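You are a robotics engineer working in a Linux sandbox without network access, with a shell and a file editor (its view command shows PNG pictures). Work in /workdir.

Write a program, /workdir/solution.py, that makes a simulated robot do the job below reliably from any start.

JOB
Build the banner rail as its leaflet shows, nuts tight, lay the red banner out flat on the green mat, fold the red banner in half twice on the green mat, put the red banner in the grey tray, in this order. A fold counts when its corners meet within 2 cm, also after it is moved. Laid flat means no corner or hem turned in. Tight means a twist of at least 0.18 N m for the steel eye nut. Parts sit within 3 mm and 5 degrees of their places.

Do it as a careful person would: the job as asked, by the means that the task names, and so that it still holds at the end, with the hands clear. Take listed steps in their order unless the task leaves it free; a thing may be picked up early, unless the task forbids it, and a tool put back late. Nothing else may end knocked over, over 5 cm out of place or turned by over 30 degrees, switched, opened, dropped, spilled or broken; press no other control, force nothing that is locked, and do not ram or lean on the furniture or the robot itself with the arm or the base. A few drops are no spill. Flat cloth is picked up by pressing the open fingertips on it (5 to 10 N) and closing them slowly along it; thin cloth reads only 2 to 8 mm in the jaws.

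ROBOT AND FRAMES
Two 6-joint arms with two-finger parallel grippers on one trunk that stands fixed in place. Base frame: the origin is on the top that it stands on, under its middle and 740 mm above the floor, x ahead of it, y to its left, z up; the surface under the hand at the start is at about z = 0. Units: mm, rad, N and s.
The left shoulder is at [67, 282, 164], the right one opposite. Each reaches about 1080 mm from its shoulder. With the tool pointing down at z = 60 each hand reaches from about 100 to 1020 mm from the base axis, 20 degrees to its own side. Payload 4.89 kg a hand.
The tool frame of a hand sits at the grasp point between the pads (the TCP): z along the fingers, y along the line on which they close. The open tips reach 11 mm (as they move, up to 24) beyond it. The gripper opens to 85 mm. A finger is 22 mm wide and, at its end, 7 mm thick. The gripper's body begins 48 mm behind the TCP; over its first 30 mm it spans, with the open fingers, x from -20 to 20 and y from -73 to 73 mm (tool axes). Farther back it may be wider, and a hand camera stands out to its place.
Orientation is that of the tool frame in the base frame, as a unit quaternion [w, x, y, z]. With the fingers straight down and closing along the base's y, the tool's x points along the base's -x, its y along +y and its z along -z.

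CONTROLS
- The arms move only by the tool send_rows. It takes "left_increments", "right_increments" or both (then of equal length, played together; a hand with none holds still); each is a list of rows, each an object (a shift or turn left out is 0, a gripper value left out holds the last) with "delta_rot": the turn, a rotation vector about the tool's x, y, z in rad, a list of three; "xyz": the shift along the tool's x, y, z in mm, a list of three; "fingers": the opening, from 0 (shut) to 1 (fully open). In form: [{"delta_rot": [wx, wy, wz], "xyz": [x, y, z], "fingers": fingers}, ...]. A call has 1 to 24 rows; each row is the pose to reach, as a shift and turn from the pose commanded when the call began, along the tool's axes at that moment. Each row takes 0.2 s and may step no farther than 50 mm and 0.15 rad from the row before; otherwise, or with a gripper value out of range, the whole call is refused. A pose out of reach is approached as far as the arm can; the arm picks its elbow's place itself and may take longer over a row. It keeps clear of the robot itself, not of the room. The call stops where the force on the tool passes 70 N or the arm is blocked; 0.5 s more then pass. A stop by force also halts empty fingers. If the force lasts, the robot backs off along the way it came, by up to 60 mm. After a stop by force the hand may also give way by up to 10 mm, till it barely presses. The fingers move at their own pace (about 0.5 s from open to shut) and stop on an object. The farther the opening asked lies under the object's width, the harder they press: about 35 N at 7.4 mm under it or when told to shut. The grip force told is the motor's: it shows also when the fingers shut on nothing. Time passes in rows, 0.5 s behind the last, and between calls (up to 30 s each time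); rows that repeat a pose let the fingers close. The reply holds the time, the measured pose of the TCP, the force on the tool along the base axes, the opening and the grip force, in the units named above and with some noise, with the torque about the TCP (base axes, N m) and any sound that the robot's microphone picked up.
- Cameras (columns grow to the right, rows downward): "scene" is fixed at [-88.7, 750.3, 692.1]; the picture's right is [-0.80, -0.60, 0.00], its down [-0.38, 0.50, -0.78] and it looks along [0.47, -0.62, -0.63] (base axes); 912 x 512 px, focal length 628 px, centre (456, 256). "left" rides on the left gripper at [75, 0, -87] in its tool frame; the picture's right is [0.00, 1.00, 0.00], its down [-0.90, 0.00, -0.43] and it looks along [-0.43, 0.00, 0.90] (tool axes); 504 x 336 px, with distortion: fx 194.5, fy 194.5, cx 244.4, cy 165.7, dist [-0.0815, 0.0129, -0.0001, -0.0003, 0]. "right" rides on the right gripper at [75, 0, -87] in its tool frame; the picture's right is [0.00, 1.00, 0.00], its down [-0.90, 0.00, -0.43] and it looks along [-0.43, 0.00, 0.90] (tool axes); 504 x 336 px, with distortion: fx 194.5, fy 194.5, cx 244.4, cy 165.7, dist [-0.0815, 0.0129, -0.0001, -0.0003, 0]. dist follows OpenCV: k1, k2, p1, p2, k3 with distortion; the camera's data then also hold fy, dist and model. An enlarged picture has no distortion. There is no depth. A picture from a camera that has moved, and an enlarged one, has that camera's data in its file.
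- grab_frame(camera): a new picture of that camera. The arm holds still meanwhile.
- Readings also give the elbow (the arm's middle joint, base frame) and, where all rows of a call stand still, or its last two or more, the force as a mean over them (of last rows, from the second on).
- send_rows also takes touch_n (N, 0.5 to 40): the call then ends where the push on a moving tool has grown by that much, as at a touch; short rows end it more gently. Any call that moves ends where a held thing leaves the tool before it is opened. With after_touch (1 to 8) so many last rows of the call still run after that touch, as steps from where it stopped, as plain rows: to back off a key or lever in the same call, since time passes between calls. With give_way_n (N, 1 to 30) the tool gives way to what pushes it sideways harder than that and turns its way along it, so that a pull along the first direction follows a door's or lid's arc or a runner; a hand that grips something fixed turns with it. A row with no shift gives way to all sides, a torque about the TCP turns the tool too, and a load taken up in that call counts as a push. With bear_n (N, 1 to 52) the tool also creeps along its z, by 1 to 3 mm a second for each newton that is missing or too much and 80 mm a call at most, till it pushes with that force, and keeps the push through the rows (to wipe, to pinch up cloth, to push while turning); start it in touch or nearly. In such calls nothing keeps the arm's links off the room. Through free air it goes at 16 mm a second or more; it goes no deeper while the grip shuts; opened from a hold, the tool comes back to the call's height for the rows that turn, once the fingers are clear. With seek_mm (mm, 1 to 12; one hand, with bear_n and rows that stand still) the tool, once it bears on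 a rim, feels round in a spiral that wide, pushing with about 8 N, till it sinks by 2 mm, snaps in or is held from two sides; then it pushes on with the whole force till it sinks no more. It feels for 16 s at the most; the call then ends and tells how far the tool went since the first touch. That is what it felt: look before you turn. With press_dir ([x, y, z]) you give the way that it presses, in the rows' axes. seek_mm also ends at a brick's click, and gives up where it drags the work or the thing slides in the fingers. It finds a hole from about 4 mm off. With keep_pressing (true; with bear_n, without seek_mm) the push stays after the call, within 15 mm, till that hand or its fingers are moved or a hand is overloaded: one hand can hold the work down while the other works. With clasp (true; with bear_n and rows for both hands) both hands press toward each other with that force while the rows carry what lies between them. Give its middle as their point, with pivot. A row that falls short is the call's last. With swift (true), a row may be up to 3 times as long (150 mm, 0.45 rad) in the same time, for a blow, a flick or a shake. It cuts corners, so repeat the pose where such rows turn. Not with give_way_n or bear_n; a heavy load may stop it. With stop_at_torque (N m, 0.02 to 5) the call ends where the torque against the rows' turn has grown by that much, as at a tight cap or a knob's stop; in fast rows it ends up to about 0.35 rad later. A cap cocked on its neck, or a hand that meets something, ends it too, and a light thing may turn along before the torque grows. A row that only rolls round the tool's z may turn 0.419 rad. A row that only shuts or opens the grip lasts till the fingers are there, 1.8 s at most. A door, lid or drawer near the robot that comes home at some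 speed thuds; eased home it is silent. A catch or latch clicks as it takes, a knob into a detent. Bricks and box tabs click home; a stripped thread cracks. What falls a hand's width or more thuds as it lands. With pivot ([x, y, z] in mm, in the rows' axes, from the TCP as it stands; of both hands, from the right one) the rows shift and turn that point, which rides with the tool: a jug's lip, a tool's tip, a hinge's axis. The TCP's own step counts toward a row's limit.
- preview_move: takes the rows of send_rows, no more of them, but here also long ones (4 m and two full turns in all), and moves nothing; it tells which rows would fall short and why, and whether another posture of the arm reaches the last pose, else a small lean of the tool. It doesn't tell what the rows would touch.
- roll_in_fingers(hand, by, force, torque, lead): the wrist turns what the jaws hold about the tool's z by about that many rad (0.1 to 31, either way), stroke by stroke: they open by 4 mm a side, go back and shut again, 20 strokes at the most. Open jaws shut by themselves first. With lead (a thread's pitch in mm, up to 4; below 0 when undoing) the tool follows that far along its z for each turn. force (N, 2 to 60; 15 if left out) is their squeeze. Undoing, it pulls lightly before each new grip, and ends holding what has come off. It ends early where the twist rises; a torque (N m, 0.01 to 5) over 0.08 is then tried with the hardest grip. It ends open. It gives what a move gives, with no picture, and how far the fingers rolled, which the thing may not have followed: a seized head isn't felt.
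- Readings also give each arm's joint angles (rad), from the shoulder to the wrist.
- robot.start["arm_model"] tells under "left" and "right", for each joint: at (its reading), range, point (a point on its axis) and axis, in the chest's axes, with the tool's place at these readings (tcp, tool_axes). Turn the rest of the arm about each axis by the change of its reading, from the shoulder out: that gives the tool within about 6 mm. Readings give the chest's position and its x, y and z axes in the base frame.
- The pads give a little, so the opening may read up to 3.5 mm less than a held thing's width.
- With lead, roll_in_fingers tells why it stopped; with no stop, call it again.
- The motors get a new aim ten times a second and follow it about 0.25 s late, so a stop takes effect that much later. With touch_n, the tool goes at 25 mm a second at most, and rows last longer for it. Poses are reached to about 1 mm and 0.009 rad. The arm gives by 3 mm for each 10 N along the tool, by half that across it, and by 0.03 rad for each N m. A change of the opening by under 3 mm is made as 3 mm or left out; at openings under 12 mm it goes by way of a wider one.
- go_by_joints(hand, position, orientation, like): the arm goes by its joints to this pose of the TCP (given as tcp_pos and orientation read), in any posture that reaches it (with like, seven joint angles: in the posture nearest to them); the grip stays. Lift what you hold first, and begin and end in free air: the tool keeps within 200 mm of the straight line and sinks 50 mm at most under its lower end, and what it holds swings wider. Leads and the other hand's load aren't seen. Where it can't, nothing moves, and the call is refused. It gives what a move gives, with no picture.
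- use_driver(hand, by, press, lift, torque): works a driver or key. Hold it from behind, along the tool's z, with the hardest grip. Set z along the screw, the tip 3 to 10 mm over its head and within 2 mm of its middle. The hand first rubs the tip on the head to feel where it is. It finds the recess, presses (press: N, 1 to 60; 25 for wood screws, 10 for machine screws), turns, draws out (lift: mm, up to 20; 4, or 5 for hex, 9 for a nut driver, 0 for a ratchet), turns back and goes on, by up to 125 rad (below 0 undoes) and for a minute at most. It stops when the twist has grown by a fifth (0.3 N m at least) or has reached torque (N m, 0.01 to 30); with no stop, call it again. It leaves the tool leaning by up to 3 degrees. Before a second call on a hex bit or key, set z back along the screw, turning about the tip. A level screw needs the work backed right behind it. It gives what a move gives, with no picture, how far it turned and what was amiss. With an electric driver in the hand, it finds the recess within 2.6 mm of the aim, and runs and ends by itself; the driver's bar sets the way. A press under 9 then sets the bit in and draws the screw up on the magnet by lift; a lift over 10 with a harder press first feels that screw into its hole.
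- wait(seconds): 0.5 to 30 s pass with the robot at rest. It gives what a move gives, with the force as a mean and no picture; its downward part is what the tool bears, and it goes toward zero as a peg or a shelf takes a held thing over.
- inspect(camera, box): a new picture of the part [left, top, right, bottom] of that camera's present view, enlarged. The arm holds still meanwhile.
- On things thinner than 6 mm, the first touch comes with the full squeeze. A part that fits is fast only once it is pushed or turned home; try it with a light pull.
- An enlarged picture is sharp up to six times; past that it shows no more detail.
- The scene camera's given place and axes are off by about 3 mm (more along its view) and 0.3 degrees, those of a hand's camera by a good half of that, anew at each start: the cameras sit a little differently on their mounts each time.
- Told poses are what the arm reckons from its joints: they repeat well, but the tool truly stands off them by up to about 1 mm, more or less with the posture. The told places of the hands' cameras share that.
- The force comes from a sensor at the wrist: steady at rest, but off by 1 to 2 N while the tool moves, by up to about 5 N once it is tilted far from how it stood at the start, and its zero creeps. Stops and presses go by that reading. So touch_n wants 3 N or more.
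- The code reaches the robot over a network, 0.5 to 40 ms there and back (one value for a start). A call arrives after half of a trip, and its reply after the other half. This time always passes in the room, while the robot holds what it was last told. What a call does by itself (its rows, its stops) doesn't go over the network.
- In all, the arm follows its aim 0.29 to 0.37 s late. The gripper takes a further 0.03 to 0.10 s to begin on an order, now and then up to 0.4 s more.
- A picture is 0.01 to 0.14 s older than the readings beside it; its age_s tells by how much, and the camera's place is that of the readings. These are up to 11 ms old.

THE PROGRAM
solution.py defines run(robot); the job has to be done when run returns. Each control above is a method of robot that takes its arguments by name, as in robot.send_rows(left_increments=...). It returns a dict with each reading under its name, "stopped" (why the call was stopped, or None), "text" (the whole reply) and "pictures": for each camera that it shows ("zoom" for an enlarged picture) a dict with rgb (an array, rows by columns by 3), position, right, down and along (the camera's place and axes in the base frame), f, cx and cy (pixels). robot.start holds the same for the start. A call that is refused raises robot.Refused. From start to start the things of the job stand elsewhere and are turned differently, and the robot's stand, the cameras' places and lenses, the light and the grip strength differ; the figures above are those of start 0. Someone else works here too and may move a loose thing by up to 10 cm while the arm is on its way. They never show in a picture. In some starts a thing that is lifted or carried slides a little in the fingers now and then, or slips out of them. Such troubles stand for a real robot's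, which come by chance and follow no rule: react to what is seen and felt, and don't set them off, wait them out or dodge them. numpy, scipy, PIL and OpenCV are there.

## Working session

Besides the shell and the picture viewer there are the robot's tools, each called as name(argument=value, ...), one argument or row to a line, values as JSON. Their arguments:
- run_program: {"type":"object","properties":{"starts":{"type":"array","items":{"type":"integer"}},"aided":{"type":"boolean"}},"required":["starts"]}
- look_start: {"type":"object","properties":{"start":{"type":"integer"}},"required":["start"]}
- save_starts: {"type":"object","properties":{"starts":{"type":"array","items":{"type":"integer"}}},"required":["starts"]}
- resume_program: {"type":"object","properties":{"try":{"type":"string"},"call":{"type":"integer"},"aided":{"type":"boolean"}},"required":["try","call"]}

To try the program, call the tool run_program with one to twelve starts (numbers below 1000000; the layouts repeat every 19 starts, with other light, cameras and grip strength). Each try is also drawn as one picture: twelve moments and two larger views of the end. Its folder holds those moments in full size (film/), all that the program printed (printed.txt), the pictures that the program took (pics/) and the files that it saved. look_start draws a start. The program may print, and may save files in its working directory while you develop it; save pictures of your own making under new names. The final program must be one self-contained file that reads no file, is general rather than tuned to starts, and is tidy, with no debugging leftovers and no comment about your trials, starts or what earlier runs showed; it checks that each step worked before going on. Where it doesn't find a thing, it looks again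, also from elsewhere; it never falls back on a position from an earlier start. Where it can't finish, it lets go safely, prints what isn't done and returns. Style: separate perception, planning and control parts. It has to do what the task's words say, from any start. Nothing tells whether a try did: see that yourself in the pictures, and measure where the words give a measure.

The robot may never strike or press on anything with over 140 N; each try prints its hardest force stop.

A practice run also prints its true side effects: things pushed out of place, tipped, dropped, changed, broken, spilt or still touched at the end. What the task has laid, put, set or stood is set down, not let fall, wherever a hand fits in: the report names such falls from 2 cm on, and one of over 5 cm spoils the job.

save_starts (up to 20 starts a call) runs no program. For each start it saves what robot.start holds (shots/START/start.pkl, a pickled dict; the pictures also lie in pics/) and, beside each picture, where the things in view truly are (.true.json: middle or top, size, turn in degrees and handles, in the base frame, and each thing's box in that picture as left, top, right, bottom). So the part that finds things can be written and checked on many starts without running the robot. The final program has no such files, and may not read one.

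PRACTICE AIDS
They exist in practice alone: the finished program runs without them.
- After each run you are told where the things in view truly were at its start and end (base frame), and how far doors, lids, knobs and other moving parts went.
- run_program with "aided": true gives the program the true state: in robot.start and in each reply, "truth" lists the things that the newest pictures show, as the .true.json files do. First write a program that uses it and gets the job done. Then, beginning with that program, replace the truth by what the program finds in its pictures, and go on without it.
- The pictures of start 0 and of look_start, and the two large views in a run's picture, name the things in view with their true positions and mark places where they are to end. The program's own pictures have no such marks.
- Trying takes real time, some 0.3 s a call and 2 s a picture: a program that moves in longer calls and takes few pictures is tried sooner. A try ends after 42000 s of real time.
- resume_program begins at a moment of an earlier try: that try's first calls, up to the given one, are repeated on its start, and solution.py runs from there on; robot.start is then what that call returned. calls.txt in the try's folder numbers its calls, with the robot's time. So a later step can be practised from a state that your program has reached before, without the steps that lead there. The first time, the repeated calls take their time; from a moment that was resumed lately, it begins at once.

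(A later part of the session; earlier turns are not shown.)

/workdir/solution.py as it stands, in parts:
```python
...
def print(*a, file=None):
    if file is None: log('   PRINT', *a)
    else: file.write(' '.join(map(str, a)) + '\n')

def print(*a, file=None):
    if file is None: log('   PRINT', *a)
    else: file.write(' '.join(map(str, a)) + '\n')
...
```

```bash
cd /workdir && ls src && wc -l src/*.py && cat src/*.py > solution.py && python -m py_compile solution.py && awk 'length>130' solution.py | wc -l && cat src/60_rail.py
```

```text
10_geometry.py
20_vision.py
22_shapes.py
24_find.py
30_banner.py
40_grasps.py
45_pinches.py
50_arms.py
52_eyes.py
60_rail.py
70_cloth.py
80_run.py
   126 src/10_geometry.py
   232 src/20_vision.py
    98 src/22_shapes.py
   161 src/24_find.py
   249 src/30_banner.py
   119 src/40_grasps.py
   436 src/45_pinches.py
   157 src/50_arms.py
   101 src/52_eyes.py
   498 src/60_rail.py
   588 src/70_cloth.py
    32 src/80_run.py
  2797 total
0

# ======================================================================================
# Control: handling the parts of the kit
# ======================================================================================

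LEFT_PARK = (at_height(ARM_BASE["left"] + 480 * direction(2.25), 350), tool(2.25))
RIGHT_STANDBY = (vec(380, -330, 300), tool(0))
OVERVIEW = (vec(345, 0, 440), tool(0))
# Poses from which the table is searched, each with the areas (middle, half size) enlarged from there.
SEARCHES = (
    ((vec(450, 170, 360), tool(0)), ((380, 350, 105, 210), (560, 350, 105, 210), (430, -30, 160, 200))),
    ((vec(230, 170, 360), tool(math.pi, -0.15)), ((210, 350, 105, 210), (30, 300, 105, 200), (140, -30, 160, 200))),
    ((vec(330, 260, 300), tool(math.pi / 2, -0.15)), ((160, 400, 180, 130), (480, 400, 180, 130), (330, 200, 250, 100))),
    ((vec(230, 230, 340), tool(math.pi, -0.45)), ((10, 340, 100, 160), (10, 130, 100, 130))),
    ((vec(330, 150, 340), tool(math.pi / 2)), ((190, 240, 140, 130), (450, 240, 140, 130), (400, 410, 240, 100))),
    ((vec(330, 60, 360), tool(-math.pi / 2)), ((330, 20, 230, 120), (330, -190, 230, 130))),
    ((vec(400, -300, 360), tool(0)), ((380, -300, 170, 250), (380, -600, 170, 150))),
)


class Bench:
    """Finds, takes and sets down the parts of the kit, and keeps the idle arm out of the way."""

    def __init__(self, arms, eyes, scene):
        self.arms, self.eyes, self.scene = arms, eyes, scene
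        self.held = None

    def clear_for(self, hand):
        idle = other(hand)
        pose = LEFT_PARK if idle == "left" else RIGHT_STANDBY
        if norm(self.arms.position(idle) - pose[0]) > 30:
            self.arms.travel({idle: pose}, 200)

    def reach(self, hand, position, axes, clearance=140.0, **options):
        self.arms.travel({hand: (position, axes)}, clearance, **options)

    def overview(self):
        for shift in (vec(0, 0, 0), vec(40, -120, 30), vec(-40, 60, 30)):
            self.arms.travel({"left": LEFT_PARK, "right": (OVERVIEW[0] + shift, OVERVIEW[1])},
                             340 if self.scene.mat is None else 200)
            view = self.eyes.whole("right")
            mat = find_mat([view])
            if mat:
                self.scene.overview, self.scene.mat = view, mat
                self.scene.leaflet = self.arms.leaflet = find_leaflet(view, mat)
                self.scene.tray = find_tray(view, beside(mat), vec(260, 200))
                return
        raise Failed("the green mat was not found")

    def search(self, enough, strip_is_loose=False):
        """Looks over the table, pose by pose, until enough() holds."""
        scene, views = self.scene, []
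        self.clear_for("right")
        scene.parts = []
        for pose, areas in SEARCHES:
            self.arms.travel({"right": pose}, 200, opening=85)
            new = [(self.eyes.area("right", vec(x, y), vec(dx, dy)), vec(x, y), vec(dx, dy)) for x, y, dx, dy in areas]
            views += [view for view, _, _ in new]
            if strip_is_loose:
                if not scene.studs:
                    scene.rail = find_bar(views, RAIL_TOP, RAIL_SIZE, True) or scene.rail
                scene.strip = find_strip(views)
                if scene.strip:
                    scene.strip.floor = scene.floor_at(scene.strip.xy)
            covered = [Box(box.xy, box.angle, box.size + 14) for box in scene.covered()]
            for view, centre, half in new:
                for xy in find_specks(view, centre, half + 25, covered, scene.posts):
                    if all(norm(xy - part.xy) > 25 for part in scene.parts):
                        part = fit_part(self.eyes.spot("right", at_height(xy, 10), 40), xy, scene.floor_at(xy))
                        if part and scene.rail_is_clear_of(part):
                            scene.note(part)
            if len(views) > 3 * strip_is_loose and enough():
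                return True
        return False

    def calibrate(self):
        """Measures how the right camera sits on its hand, by turning it over the mat's grid."""
        for _ in range(2):
            spot, pictures = at_height(self.scene.free_spot((60, 60)).xy, MAT_TOP), []
            for roll, height, aside in ((-2.3, 80, 0), (-0.75, 45, 0), (0.8, 80, 0), (2.35, 45, 0), (2.35, 170, 60)):
                yaw = arm_heading("right", spot) + roll
                self.reach("right", spot + at_height(direction(yaw) * aside, height), tool(yaw), 0 if pictures else 200)
                pictures.append(self.eyes.spot("right", spot, 30).picture)
            mount, disagreement = calibrate_mount(pictures, spot)
            if disagreement < 0.8:
                self.eyes.mount["right"] = mount
                return
            self.overview()

    def look_down(self, point, radius):
        """A picture from close above with the right hand, which leans where it cannot stand upright."""
        self.clear_for("right")
        yaw = heading(point[:2] - ARM_BASE["right"])
        for yaw, pitch in ((0.0, 0.0), (yaw, -0.3), (yaw, -0.6)):
            axes = tool(yaw, pitch)
            position = point + at_height(direction(yaw) * 20, 0) - 75 * axes[:, 2]
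            if reach_margin("right", position, axes) > 5 and norm(position[:2] - ARM_BASE["left"]) > 190:
                break
        self.reach("right", position, axes, 120)
        return self.eyes.spot("right", point, radius)

    def choose_grasp(self, part):
        for grasp in grasp_options(part, self.scene)[:60]:
            route = self.arms.route(grasp.hand, (grasp.hover, grasp.axes), 140.0)
            self.clear_for(grasp.hand)
            if self.arms.can_follow(grasp.hand, route[1:] + [(grasp.position, grasp.axes)]):
                return grasp
        self.scene.forget(part.xy)
        raise Mishap(f"no hand reaches the {part.kind}")

    def check_from_hover(self, grasp):
        """The part as seen from above the grasp."""
        part = grasp.part
        view = self.eyes.spot(grasp.hand, at_height(part.xy, part.floor + 10), 38)
        if part.kind == "strip":
            seen = fit_outline(view, strip_sides(part.floor), part.xy, 6, part.angle + vec(-0.03, 0, 0.03))
            aside = abs((seen.xy - part.xy) @ across(direction(part.angle)))
            seen = part if seen.score > 0.3 and aside < (1.5 if grasp.is_plain() else 6) else None
        else:
            self.scene.forget(part.xy)
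            seen = fit_part(view, part.xy, part.floor)
            if seen:
                self.scene.note(seen)
        if seen is None:
            self.scene.parts = []
            raise Mishap(f"the {part.kind} is no longer where it was seen")
        return seen

    def take(self, part):
        """Grips and lifts a part; returns the grasp."""
        for _ in range(3):
            grasp = self.choose_grasp(part)
            self.reach(grasp.hand, grasp.hover, grasp.axes, opening=grasp.hold.opening)
            seen = self.check_from_hover(grasp)
            if seen.kind == part.kind and norm(seen.xy - part.xy) < 10 and (
                    part.kind == "flat spacer" or abs(math.sin(seen.angle - part.angle)) < 0.35):
                return self.grip(grasp.renewed(seen))
            part = seen
        raise Mishap(f"the {part.kind} looks different at each look")

    def grip(self, grasp):
        arms, hand = self.arms, grasp.hand
        arms.move(hand, grasp.position - 36 * grasp.axes[:, 2], grasp.axes)
        arms.move(hand, grasp.position, grasp.axes, touch_n=8)
        if norm(arms.position(hand) - grasp.position) < 3:
            arms.move(hand, opening=0)
            if self.holds(grasp):
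                grasp.position, grasp.axes = arms.position(hand), arms.axes(hand)
                self.held = grasp
                self.scene.forget(grasp.part.xy)
                arms.move(hand, grasp.position + 8 * UP - 25 * grasp.axes[:, 2], step=20)
                self.expect_held()
                return grasp
        self.scene.missed.append(grasp)
        self.let_go(hand, grasp.hold.opening + 4)
        raise Mishap(f"the fingers missed the {grasp.part.kind}")

    def holds(self, grasp):
        return -3.6 < self.arms.width(grasp.hand) - grasp.hold.width < 1.5

    def expect_held(self):
        if not self.holds(self.held):
            raise Mishap(f"the {self.held.part.kind} slipped")

    def lower(self, hand, position, touch_n=5.0):
        """Goes straight down to a touch, a little past the position at most; returns how far above it ended."""
        self.arms.move(hand, position - 3 * UP, touch_n=touch_n)
        return self.arms.position(hand)[2] - position[2]

    def let_go(self, hand, opening):
        self.arms.move(hand, opening=opening)
        self.arms.shift(hand, -50 * self.arms.axes(hand)[:, 2])
        if self.held and self.held.hand == hand:
            self.held = None

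    def set_aside(self):
        """Puts the held part on a bare spot of the mat, turned so that the right hand takes it easily."""
        grasp = self.held
        part, hand = grasp.part, grasp.hand
        spot = self.scene.free_spot(STRIP_SIZE + 20 if part.kind == "strip" else (70, 70))
        turns = np.arange(0, 6, math.pi / 3) if part.kind == "flat spacer" else spot.angle - part.angle + vec(0, math.pi)
        poses = []
        for turned in turns:
            axes = turn(UP * turned) @ (leaned(grasp.axes, grasp.towards, -0.9) if part.kind == "tipped spacer" else grasp.axes)
            offset = axes @ grasp.axes.T @ (grasp.position - at_height(part.xy, part.floor + 7))
            position = at_height(spot.xy, MAT_TOP + 7) + offset
            cramped = max(0.0, 30 - reach_margin(hand, position, axes))
            poses.append((abs(wrist_roll(hand, position, axes)) + cramped, turned, position, axes))
        _, turned, position, axes = min(poses, key=lambda pose: pose[0])
        self.clear_for(hand)
        self.reach(hand, position + 16 * UP, axes, 130 if self.scene.posts else 95, step=60)
        self.expect_held()
        self.lower(hand, position - 5 * UP, 4.0)
        placed = Sighting(spot.xy, part.angle + turned, 1.0, part.kind.replace("tipped", "flat"), MAT_TOP)
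        if part.kind == "strip":
            self.scene.strip = placed
        else:
            self.scene.note(placed)
        self.let_go(hand, grasp.hold.opening + 6)

    def drag_aside(self, strip):
        """Presses on the strip and draws it away from the rail; from the groove beside the mat it goes lengthwise."""
        arms, rail = self.arms, self.scene.rail
        along, side = rail.local(strip.xy)
        position, axes = by_tips(at_height(strip.xy, STRIP_THICKNESS), tool(rail.angle))
        self.clear_for("right")
        self.reach("right", position + STUD_TOP * UP, axes, opening=0)
        in_groove = self.lower("right", position, 4.0) < 1 and self.scene.mat.outside(strip.xy) < 20
        goal = rail.point(-200, side) if in_groove else rail.point(along, side + math.copysign(45, side))
        arms.shift("right", at_height(goal - strip.xy, 0), step=norm(goal - strip.xy) / 18, bear_n=8)
        arms.move("right", arms.position("right") + 60 * UP)

    def stand_up(self):
        """Hands a lying nut to the left hand, which holds it by its eye and stands it on the mat."""
        arms, grasp, part = self.arms, self.held, self.held.part
        foot, axis, _ = part_frame(part.kind, part.xy, part.angle, part.floor)
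        eye_in_hand = grasp.axes.T @ (foot + EYE_HEIGHT * axis - grasp.position) * (1, 0, 1)
        axis_in_hand = unit(grasp.axes.T @ axis * (1, 0, 1))
        spot = self.scene.free_spot((70, 70)).xy
        side = 1 if axis_in_hand[0] < 0 else -1
        giving = tool(side * math.pi / 2, -side * 0.93)
        axis = giving @ axis_in_hand
        taking = np.c_[-1 * vec(1, 0, 0), np.cross(axis, vec(1, 0, 0)), -axis]
        meeting = at_height(spot, 150)
        self.reach("right", meeting - giving @ eye_in_hand, giving, 140, step=70)
        self.expect_held()
        arms.travel({"left": (meeting + 75 * axis, taking)}, 300, opening=26)
        arms.move("left", arms.position("right") + arms.axes("right") @ eye_in_hand + 16 * axis, taking, step=25)
        arms.move("left", opening=0)
        taken = Grasp(Sighting(spot, 0.0, 1.0, "standing nut", MAT_TOP), HOLDS["standing nut"][0], "left", 0.0)
        if not self.holds(taken):
            self.let_go("left", 30)
            raise Mishap("the left hand missed the nut's eye")
        self.let_go("right", 40)
        self.held = taken
        arms.move("right", at_height(spot + vec(0, -260), 220), tool(side * math.pi / 2, -side * 0.3), step=70, swing=0.2)
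        arms.move("left", taken.position + 12 * UP, taken.axes, step=35)
        self.expect_held()
        self.lower("left", taken.position - 10 * UP, 4.0)
        self.scene.note(taken.part)
        self.let_go("left", 26)

    def recover(self):
        """After a mishap: sets down what is still held, and forgets places that may have changed."""
        arms, grasp = self.arms, self.held
        if grasp and self.holds(grasp):
            try:
                self.set_aside()
            except Mishap:
                self.lower(grasp.hand, at_height(arms.position(grasp.hand), 26), 4.0)
        if self.held:
            self.let_go(grasp.hand, grasp.hold.opening + 6)
            self.scene.parts = []


# ======================================================================================
# Control: building the rail
# ======================================================================================

STRIP_TOP = RAIL_TOP + STRIP_THICKNESS
WRIST_RANGE = 2.85
THREAD_OVERRUN = 0.1  # the thread takes whole half turns and this much more; the eyes end along the rail
THREAD_PITCH, SNUG_TORQUE, TIGHT_TORQUE = 1.0, 0.13, 0.33
# Where a nut is tried on its stud, from the middle outwards; it drops on within about a millimetre.
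TAPS = [at_height(radius * direction(2 * math.pi * k / count), 0)
        for radius, count in ((0.0, 1), (1.5, 6), (2.8, 12)) for k in range(count)]


class RailBuilder:
    """Puts the strip, the spacers and the eye nuts on the rail's studs, as the leaflet shows."""

    def __init__(self, arms, eyes, scene, bench):
        self.arms, self.eyes, self.scene, self.bench = arms, eyes, scene, bench
        self.home = []

    def build(self):
        self.find_kit()
        self.bench.calibrate()
        self.achieve(self.fit_strip, self.has_strip, "the strip is not on the rail")
        for index in range(2):
            self.achieve(lambda: self.fit_spacer(index), lambda: self.has_spacer(index), "a spacer is not on its stud")
        for index in range(2):
            self.achieve(lambda: self.fit_nut(index), lambda: len(self.scene.posts) > index, "an eye nut is not tight")
        if not self.seat_rail():
            print("the rail is built, but one end lies on the rim of its cradle")

    def achieve(self, step, is_done, complaint):
        """Repeats a step until its result is seen."""
        for attempt in range(12):
            try:
                if attempt and is_done():
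                    return
                step()
            except Mishap as mishap:
                print("trying again:", mishap)
                self.bench.recover()
        raise Failed(complaint)

    def find_kit(self):
        if not self.bench.search(lambda: self.scene.rail and self.scene.strip, strip_is_loose=True):
            raise Failed("the rail and its strip were not both found")

    def look_at_stud(self, xy, foot):
        """Where the stud near xy stands, and whether the strip and a spacer are on it."""
        view = self.bench.look_down(at_height(xy, STUD_TOP - 10), 32)
        seen = fit_outline(view, stud(foot), xy, 9, blur=0.6)
        if seen.score < 0.25:
            raise Mishap("a stud was not seen")
        light = max(shade_round(view, at_height(seen.xy + side * 22 * self.scene.rail.basis[0], STRIP_TOP), 4.0)[1]
                    for side in (-1, 1))
        return seen.xy, light < 0.28, is_white(view, Sighting(seen.xy, 0.0, 1.0, "flat spacer", STRIP_TOP))

    def measure_rail(self, foot):
        """Measures both studs; tells whether the strip lies on them."""
        looks = [self.look_at_stud(self.scene.rail.point(s * STUD_OFFSET), foot) for s in (-1, 1)]
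        span = looks[1][0] - looks[0][0]
        if abs(norm(span) - 2 * STUD_OFFSET) > 2:
            raise Mishap("the studs were not seen clearly")
        self.scene.studs = [look[0] for look in looks]
        self.home = self.home or list(self.scene.studs)
        self.scene.rail = Box(np.mean(self.scene.studs, 0), heading(span), RAIL_SIZE)
        return all(look[1] for look in looks)

    def measure_strip(self):
        strip, holes = self.scene.strip, []
        for angle in (strip.angle, strip.angle + math.pi):
            hole = at_height(strip.xy + STUD_OFFSET * direction(angle), strip.floor + STRIP_THICKNESS)
            view = self.bench.look_down(hole, 43)
            holes.append(fit_outline(view, strip_end(strip.floor), hole[:2], 9, angle + vec(-0.04, 0, 0.04), 0.6))
        span = holes[0].xy - holes[1].xy
        if min(hole.score for hole in holes) < 0.25 or abs(norm(span) - 2 * STUD_OFFSET) > 2.5:
            raise Mishap("the strip's holes were not seen")
        return Sighting((holes[0].xy + holes[1].xy) / 2, heading(span), 1.0, "strip", strip.floor)

    def fit_strip(self):
        """Puts the strip on the studs; one that cannot be gripped as it lies is only drawn aside."""
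        bench, scene = self.bench, self.scene
        if scene.strip is None:
            self.find_kit()
        cradle, half = scene.covered()[0], STRIP_SIZE[0] / 2 * direction(scene.strip.angle)
        if scene.strip.kind != "strip" or cradle.outside(scene.strip.xy) < 30:
            return bench.drag_aside(scene.strip)
        leaning = cradle.outside(scene.strip.xy + np.outer(np.linspace(-1, 1, 13), half)).min() < 12
        if leaning or not bench.choose_grasp(scene.strip).is_plain():
            bench.take(scene.strip)
            bench.set_aside()
        scene.studs = []
        self.measure_rail(RAIL_TOP)
        grasp = bench.take(self.measure_strip())
        self.thread_on(scene.rail.xy, RAIL_TOP, wrap(scene.rail.angle - grasp.part.angle, math.pi))

    def has_strip(self):
        self.scene.strip = None
        try:
            return self.measure_rail(STRIP_TOP)
        except Mishap:
            return False

    def poise(self, xy, seat, turned):
        """Brings the held part, turned by this angle, over the studs; returns the hand's place for it on its seat."""
        grasp = self.bench.held
        offset = grasp.axes.T @ (at_height(grasp.part.xy, grasp.part.floor) - grasp.position) * (1, 0, 1)
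        axes = turn(UP * turned) @ grasp.axes
        seated = at_height(xy, seat) - axes @ offset
        above = seated + (STUD_TOP + 11 - seat) * UP
        self.bench.reach("right", above, axes, above[2] + (32 if self.scene.posts else 7), step=60)
        return seated

    def thread_on(self, xy, seat, turned):
        """Lowers the held strip or spacer over the studs and lets it go; a jammed one is not pulled off again."""
        arms, bench, grasp = self.arms, self.bench, self.bench.held
        seated = self.poise(xy, seat, turned)
        above = seated + (STUD_TOP + 3 - seat) * UP
        unloaded = arms.move_and_weigh("right", above, 12)
        bench.expect_held()
        if bench.lower("right", seated) > 1.3 and bench.holds(grasp):
            arms.roll("right", 0, 1, bear_n=8, seek_mm=3)
        ended = arms.position("right")
        if bench.holds(grasp) and -4 < ended[2] - seated[2] < 6:
            return bench.let_go("right", grasp.hold.opening)
        if arms.move_and_weigh("right", at_height(ended, above[2] + 6), 4) > unloaded + 0.7:
            bench.lower("right", ended)
            bench.let_go("right", grasp.hold.opening)
        raise Mishap(f"the {grasp.part.kind} did not go on")

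    def tap_on(self, xy, turned):
        """Taps the held nut about on the stud's top until it drops on; dragging it there would unseat the rail."""
        arms, bench = self.arms, self.bench
        centred = self.poise(xy, STUD_TOP, turned)
        aside = 5 * arms.axes("right")[:, 1]
        arms.shift("right", aside)
        rim = bench.lower("right", centred + aside - 2 * UP, 3.0) - 2
        for tap in TAPS if rim > -4.5 else ():
            spot = centred + tap + rim * UP
            arms.follow([{"right": (at_height(xy, spot[2] + 3),)} for xy in (arms.position("right"), spot)])
            bench.expect_held()
            sunk = -bench.lower("right", spot, 3.0)
            if sunk > 1.2:
                return
            rim -= min(sunk, 0.3)
        arms.shift("right", 15 * UP)
        raise Mishap("the nut did not go on")

    def fetch(self, kind, lying):
        """Gets a part of this kind into the right hand, upright; returns the grasp."""
        bench, scene = self.bench, self.scene

        def wanted():
            return [part for part in scene.parts if part.kind in (kind, lying)]

        for _ in range(4):
            if not wanted() and not bench.search(wanted):
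                raise Failed(f"no {kind.split()[1]} was found")
            grasp = bench.take(min(wanted(), key=lambda part: (part.kind != kind, norm(part.xy - scene.mat.xy))))
            if grasp.is_plain() and grasp.part.kind == kind:
                return grasp
            if grasp.is_plain() and grasp.part.kind == "lying nut":
                bench.stand_up()
            else:
                bench.set_aside()
        raise Mishap(f"no {kind} is in the hand")

    def fit_spacer(self, index):
        grasp = self.fetch("flat spacer", "tipped spacer")
        self.thread_on(self.scene.studs[index], STRIP_TOP, -grasp.yaw)

    def has_spacer(self, index):
        self.scene.studs[index], _, seen = self.look_at_stud(self.scene.studs[index], STRIP_TOP + SPACER_HEIGHT)
        return seen

    def fit_nut(self, index):
        seat = STRIP_TOP + SPACER_HEIGHT
        if self.scene.posts:
            self.scene.studs[index] = self.look_at_stud(self.scene.studs[index], seat)[0]
        grasp = self.fetch("standing nut", "lying nut")
        wound = arm_heading("right", at_height(self.scene.studs[index], 90)) + WRIST_RANGE
        yaw = wound - (wound - self.scene.rail.angle - THREAD_OVERRUN) % math.pi
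        self.tap_on(self.scene.studs[index], yaw - grasp.yaw)
        self.screw_down(self.home[index])
        self.scene.posts.append(at_height(self.home[index], seat + EYE_HEIGHT + EYE_RADIUS + EYE_WIRE))

    def screw_down(self, home):
        """Starts the thread under a light push, then turns the nut half a turn at a time until it is tight."""
        arms = self.arms
        arms.roll("right", 0, 1, bear_n=6)
        height, turned = arms.position("right")[2], WRIST_RANGE - arms.joints("right")[-1]
        arms.roll("right", turned, 0.39, bear_n=6)
        for _ in range(18):
            if not self.regrip(home, height - THREAD_PITCH * turned / (2 * math.pi)):
                break
            rest, start = arms.twist("right"), arms.joints("right")[-1]
            snug = arms.roll("right", math.pi, 0.4, bear_n=4, stop_at_torque=SNUG_TORQUE)["stopped"]
            if snug and self.tighten(rest):
                self.bench.let_go("right", 40)
                if turned < 3 * 2 * math.pi:
                    raise Failed("an eye nut jammed before it was down")
                return
            turned += arms.joints("right")[-1] - start
        self.bench.let_go("right", 40)
        raise Mishap("the nut did not come tight")

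    def regrip(self, xy, height):
        """Lets the nut's eye go, turns back by half a turn and takes it again."""
        position, axes = at_height(xy, height), leveled(self.arms.aim["right"][1])
        stages = [(position, axes, None), (None, None, 40)]
        stages += [(None, axes @ turn(UP * -math.pi * k / 2)) for k in (1, 2)] + [(None, None, 0)]
        self.arms.follow([{"right": stage} for stage in stages], swing=0.42)
        return self.bench.holds(self.bench.held)

    def tighten(self, rest):
        """Turns on slowly; tells whether the full twist was reached before the wrist ran out of room."""
        arms = self.arms
        while arms.joints("right")[-1] < 2.9:
            twist = arms.twist("right") - rest
            if twist < -0.06:
                arms.roll("right", 0.07, 0.04)
            elif twist > TIGHT_TORQUE - 0.04 or arms.roll("right", min(0.7, 3.0 - arms.joints("right")[-1]), 0.03,
                                                         stop_at_torque=TIGHT_TORQUE - twist)["stopped"]:
                return True
        return False

    def feel_strip(self, end):
        """Touches the strip near this end of the rail; returns how far above its proper height it lies."""
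        rail = self.scene.rail
        position, axes = by_tips(at_height(rail.point(70 * end), STRIP_TOP), tool(rail.angle))
        self.bench.reach("right", position + 16 * UP, axes, opening=0)
        return self.bench.lower("right", position, 4.0)

    def seat_rail(self):
        """Rubs an end that has ridden up back into the cradle; tells whether the rail lies in it."""
        for inward, aside in ((12, 0), (0, 8), (0, -12), (12, 0), (0, 12), (12, 0), (0, 0)):
            raised, end = max((self.feel_strip(end), end) for end in (1, -1))
            if raised < 3:
                break
            self.feel_strip(end)
            self.arms.shift("right", at_height(vec(-end * inward, aside) @ self.scene.rail.basis, 0), step=0.8, bear_n=6)
        self.arms.shift("right", 80 * UP)
        return raised < 3
```

```bash
cd /workdir && sed -i 's/arms.follow(\[{"right": (at_height(xy, spot\[2\] + 3),)} for xy in (arms.position("right"), spot)\])/arms.follow([{"right": (at_height(point, spot[2] + 3),)} for point in (arms.position("right"), spot)])/' src/60_rail.py && grep -n "for point in (arms" src/60_rail.py && cat src/*.py > solution.py && python -m py_compile solution.py && head -30 solution.py && cat src/80_run.py && (python -m pyflakes solution.py 2>&1 | head); python - <<'E'
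import re,ast
s=open('solution.py').read()
t=ast.parse(s)
names=set()
for n in ast.walk(t):
    if isinstance(n,(ast.FunctionDef,ast.ClassDef)): names.add(n.name)
for n in t.body:
    if isinstance(n,ast.Assign):
        for x in n.targets:
            for y in ast.walk(x):
                if isinstance(y,ast.Name): names.add(y.id)
for n in sorted(names):
    if len(re.findall(r'\b'+n+r'\b',s))<2: print('unused',n)
E
cp solution.py /tmp/solution_091.py; cp -r src /tmp/src_v13; grep -n "open(\|imwrite\|truth\|log(" solution.py
```

```text
395:            arms.follow([{"right": (at_height(point, spot[2] + 3),)} for point in (arms.position("right"), spot)])
"""Builds the banner rail, lays the banner out flat, folds it twice and puts it in the tray.

The parts follow in this order: geometry, perception, planning, control and the job itself.
Lengths are in mm and angles in rad, in the robot's base frame.
"""
import math
from collections import namedtuple

import cv2
import numpy as np
from scipy import ndimage, optimize
from scipy.spatial.transform import Rotation

# ======================================================================================
# Geometry
# ======================================================================================

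UP = np.array([0.0, 0.0, 1.0])
TOOL_DOWN = np.diag([-1.0, 1.0, -1.0])
HANDS = ("left", "right")


class Failed(Exception):
    """A step of the job cannot be completed."""


class Mishap(Exception):
    """An attempt went wrong; another one may succeed."""




# ======================================================================================
# The job
# ======================================================================================

def let_go_safely(bench, banner):
    """Sets down whatever is held and lifts the hands clear."""
    try:
        if bench.held:
            bench.recover()
        elif bench.scene.mat:
            banner.fingers.recover()
    except (Mishap, Failed) as trouble:
        print("the hands are not clear:", trouble)


def run(robot):
    arms, scene = Arms(robot), Scene()
    eyes = Eyes(arms)
    bench, banner = Bench(arms, eyes, scene), BannerJob(arms, eyes, scene)
    undone = "the rail, and laying out, folding and putting away the banner"
    try:
        bench.overview()
        RailBuilder(arms, eyes, scene, bench).build()
        undone = "the banner is not folded in the tray"
        banner.do()
    except (Mishap, Failed) as trouble:
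        let_go_safely(bench, banner)
        print(f"not done: {undone} ({trouble})")
    else:
        print("done: the rail is built and the banner lies folded in the tray")
python3.13: No module named pyflakes
138:    logs = np.log(rgb.astype(np.float32) + 4)
143:    logs = np.log(rgb.astype(np.float32) + 4)
148:    return np.log(rgb.astype(np.float32).mean(-1) + 4)
206:            image = np.log(self.rgb.astype(np.float32) + 25.0)
343:        grey = np.log(Plan(view, spot, half, spot[2], 0.2).rgb.astype(np.float32).sum(2) + 30)
640:    logs = np.log(rgb.astype(np.float32) + 4)
799:    def is_open(self):
2376:        if not (sheet.is_open() and self.smooth(sheet) or self.by_hem(sheet)):
```

```bash
cd /workdir && cat src/*.py | cmp - solution.py && echo clean build && ls runs | tail -3
```

```text
clean build
090_start403
090_start404
090_start405
```

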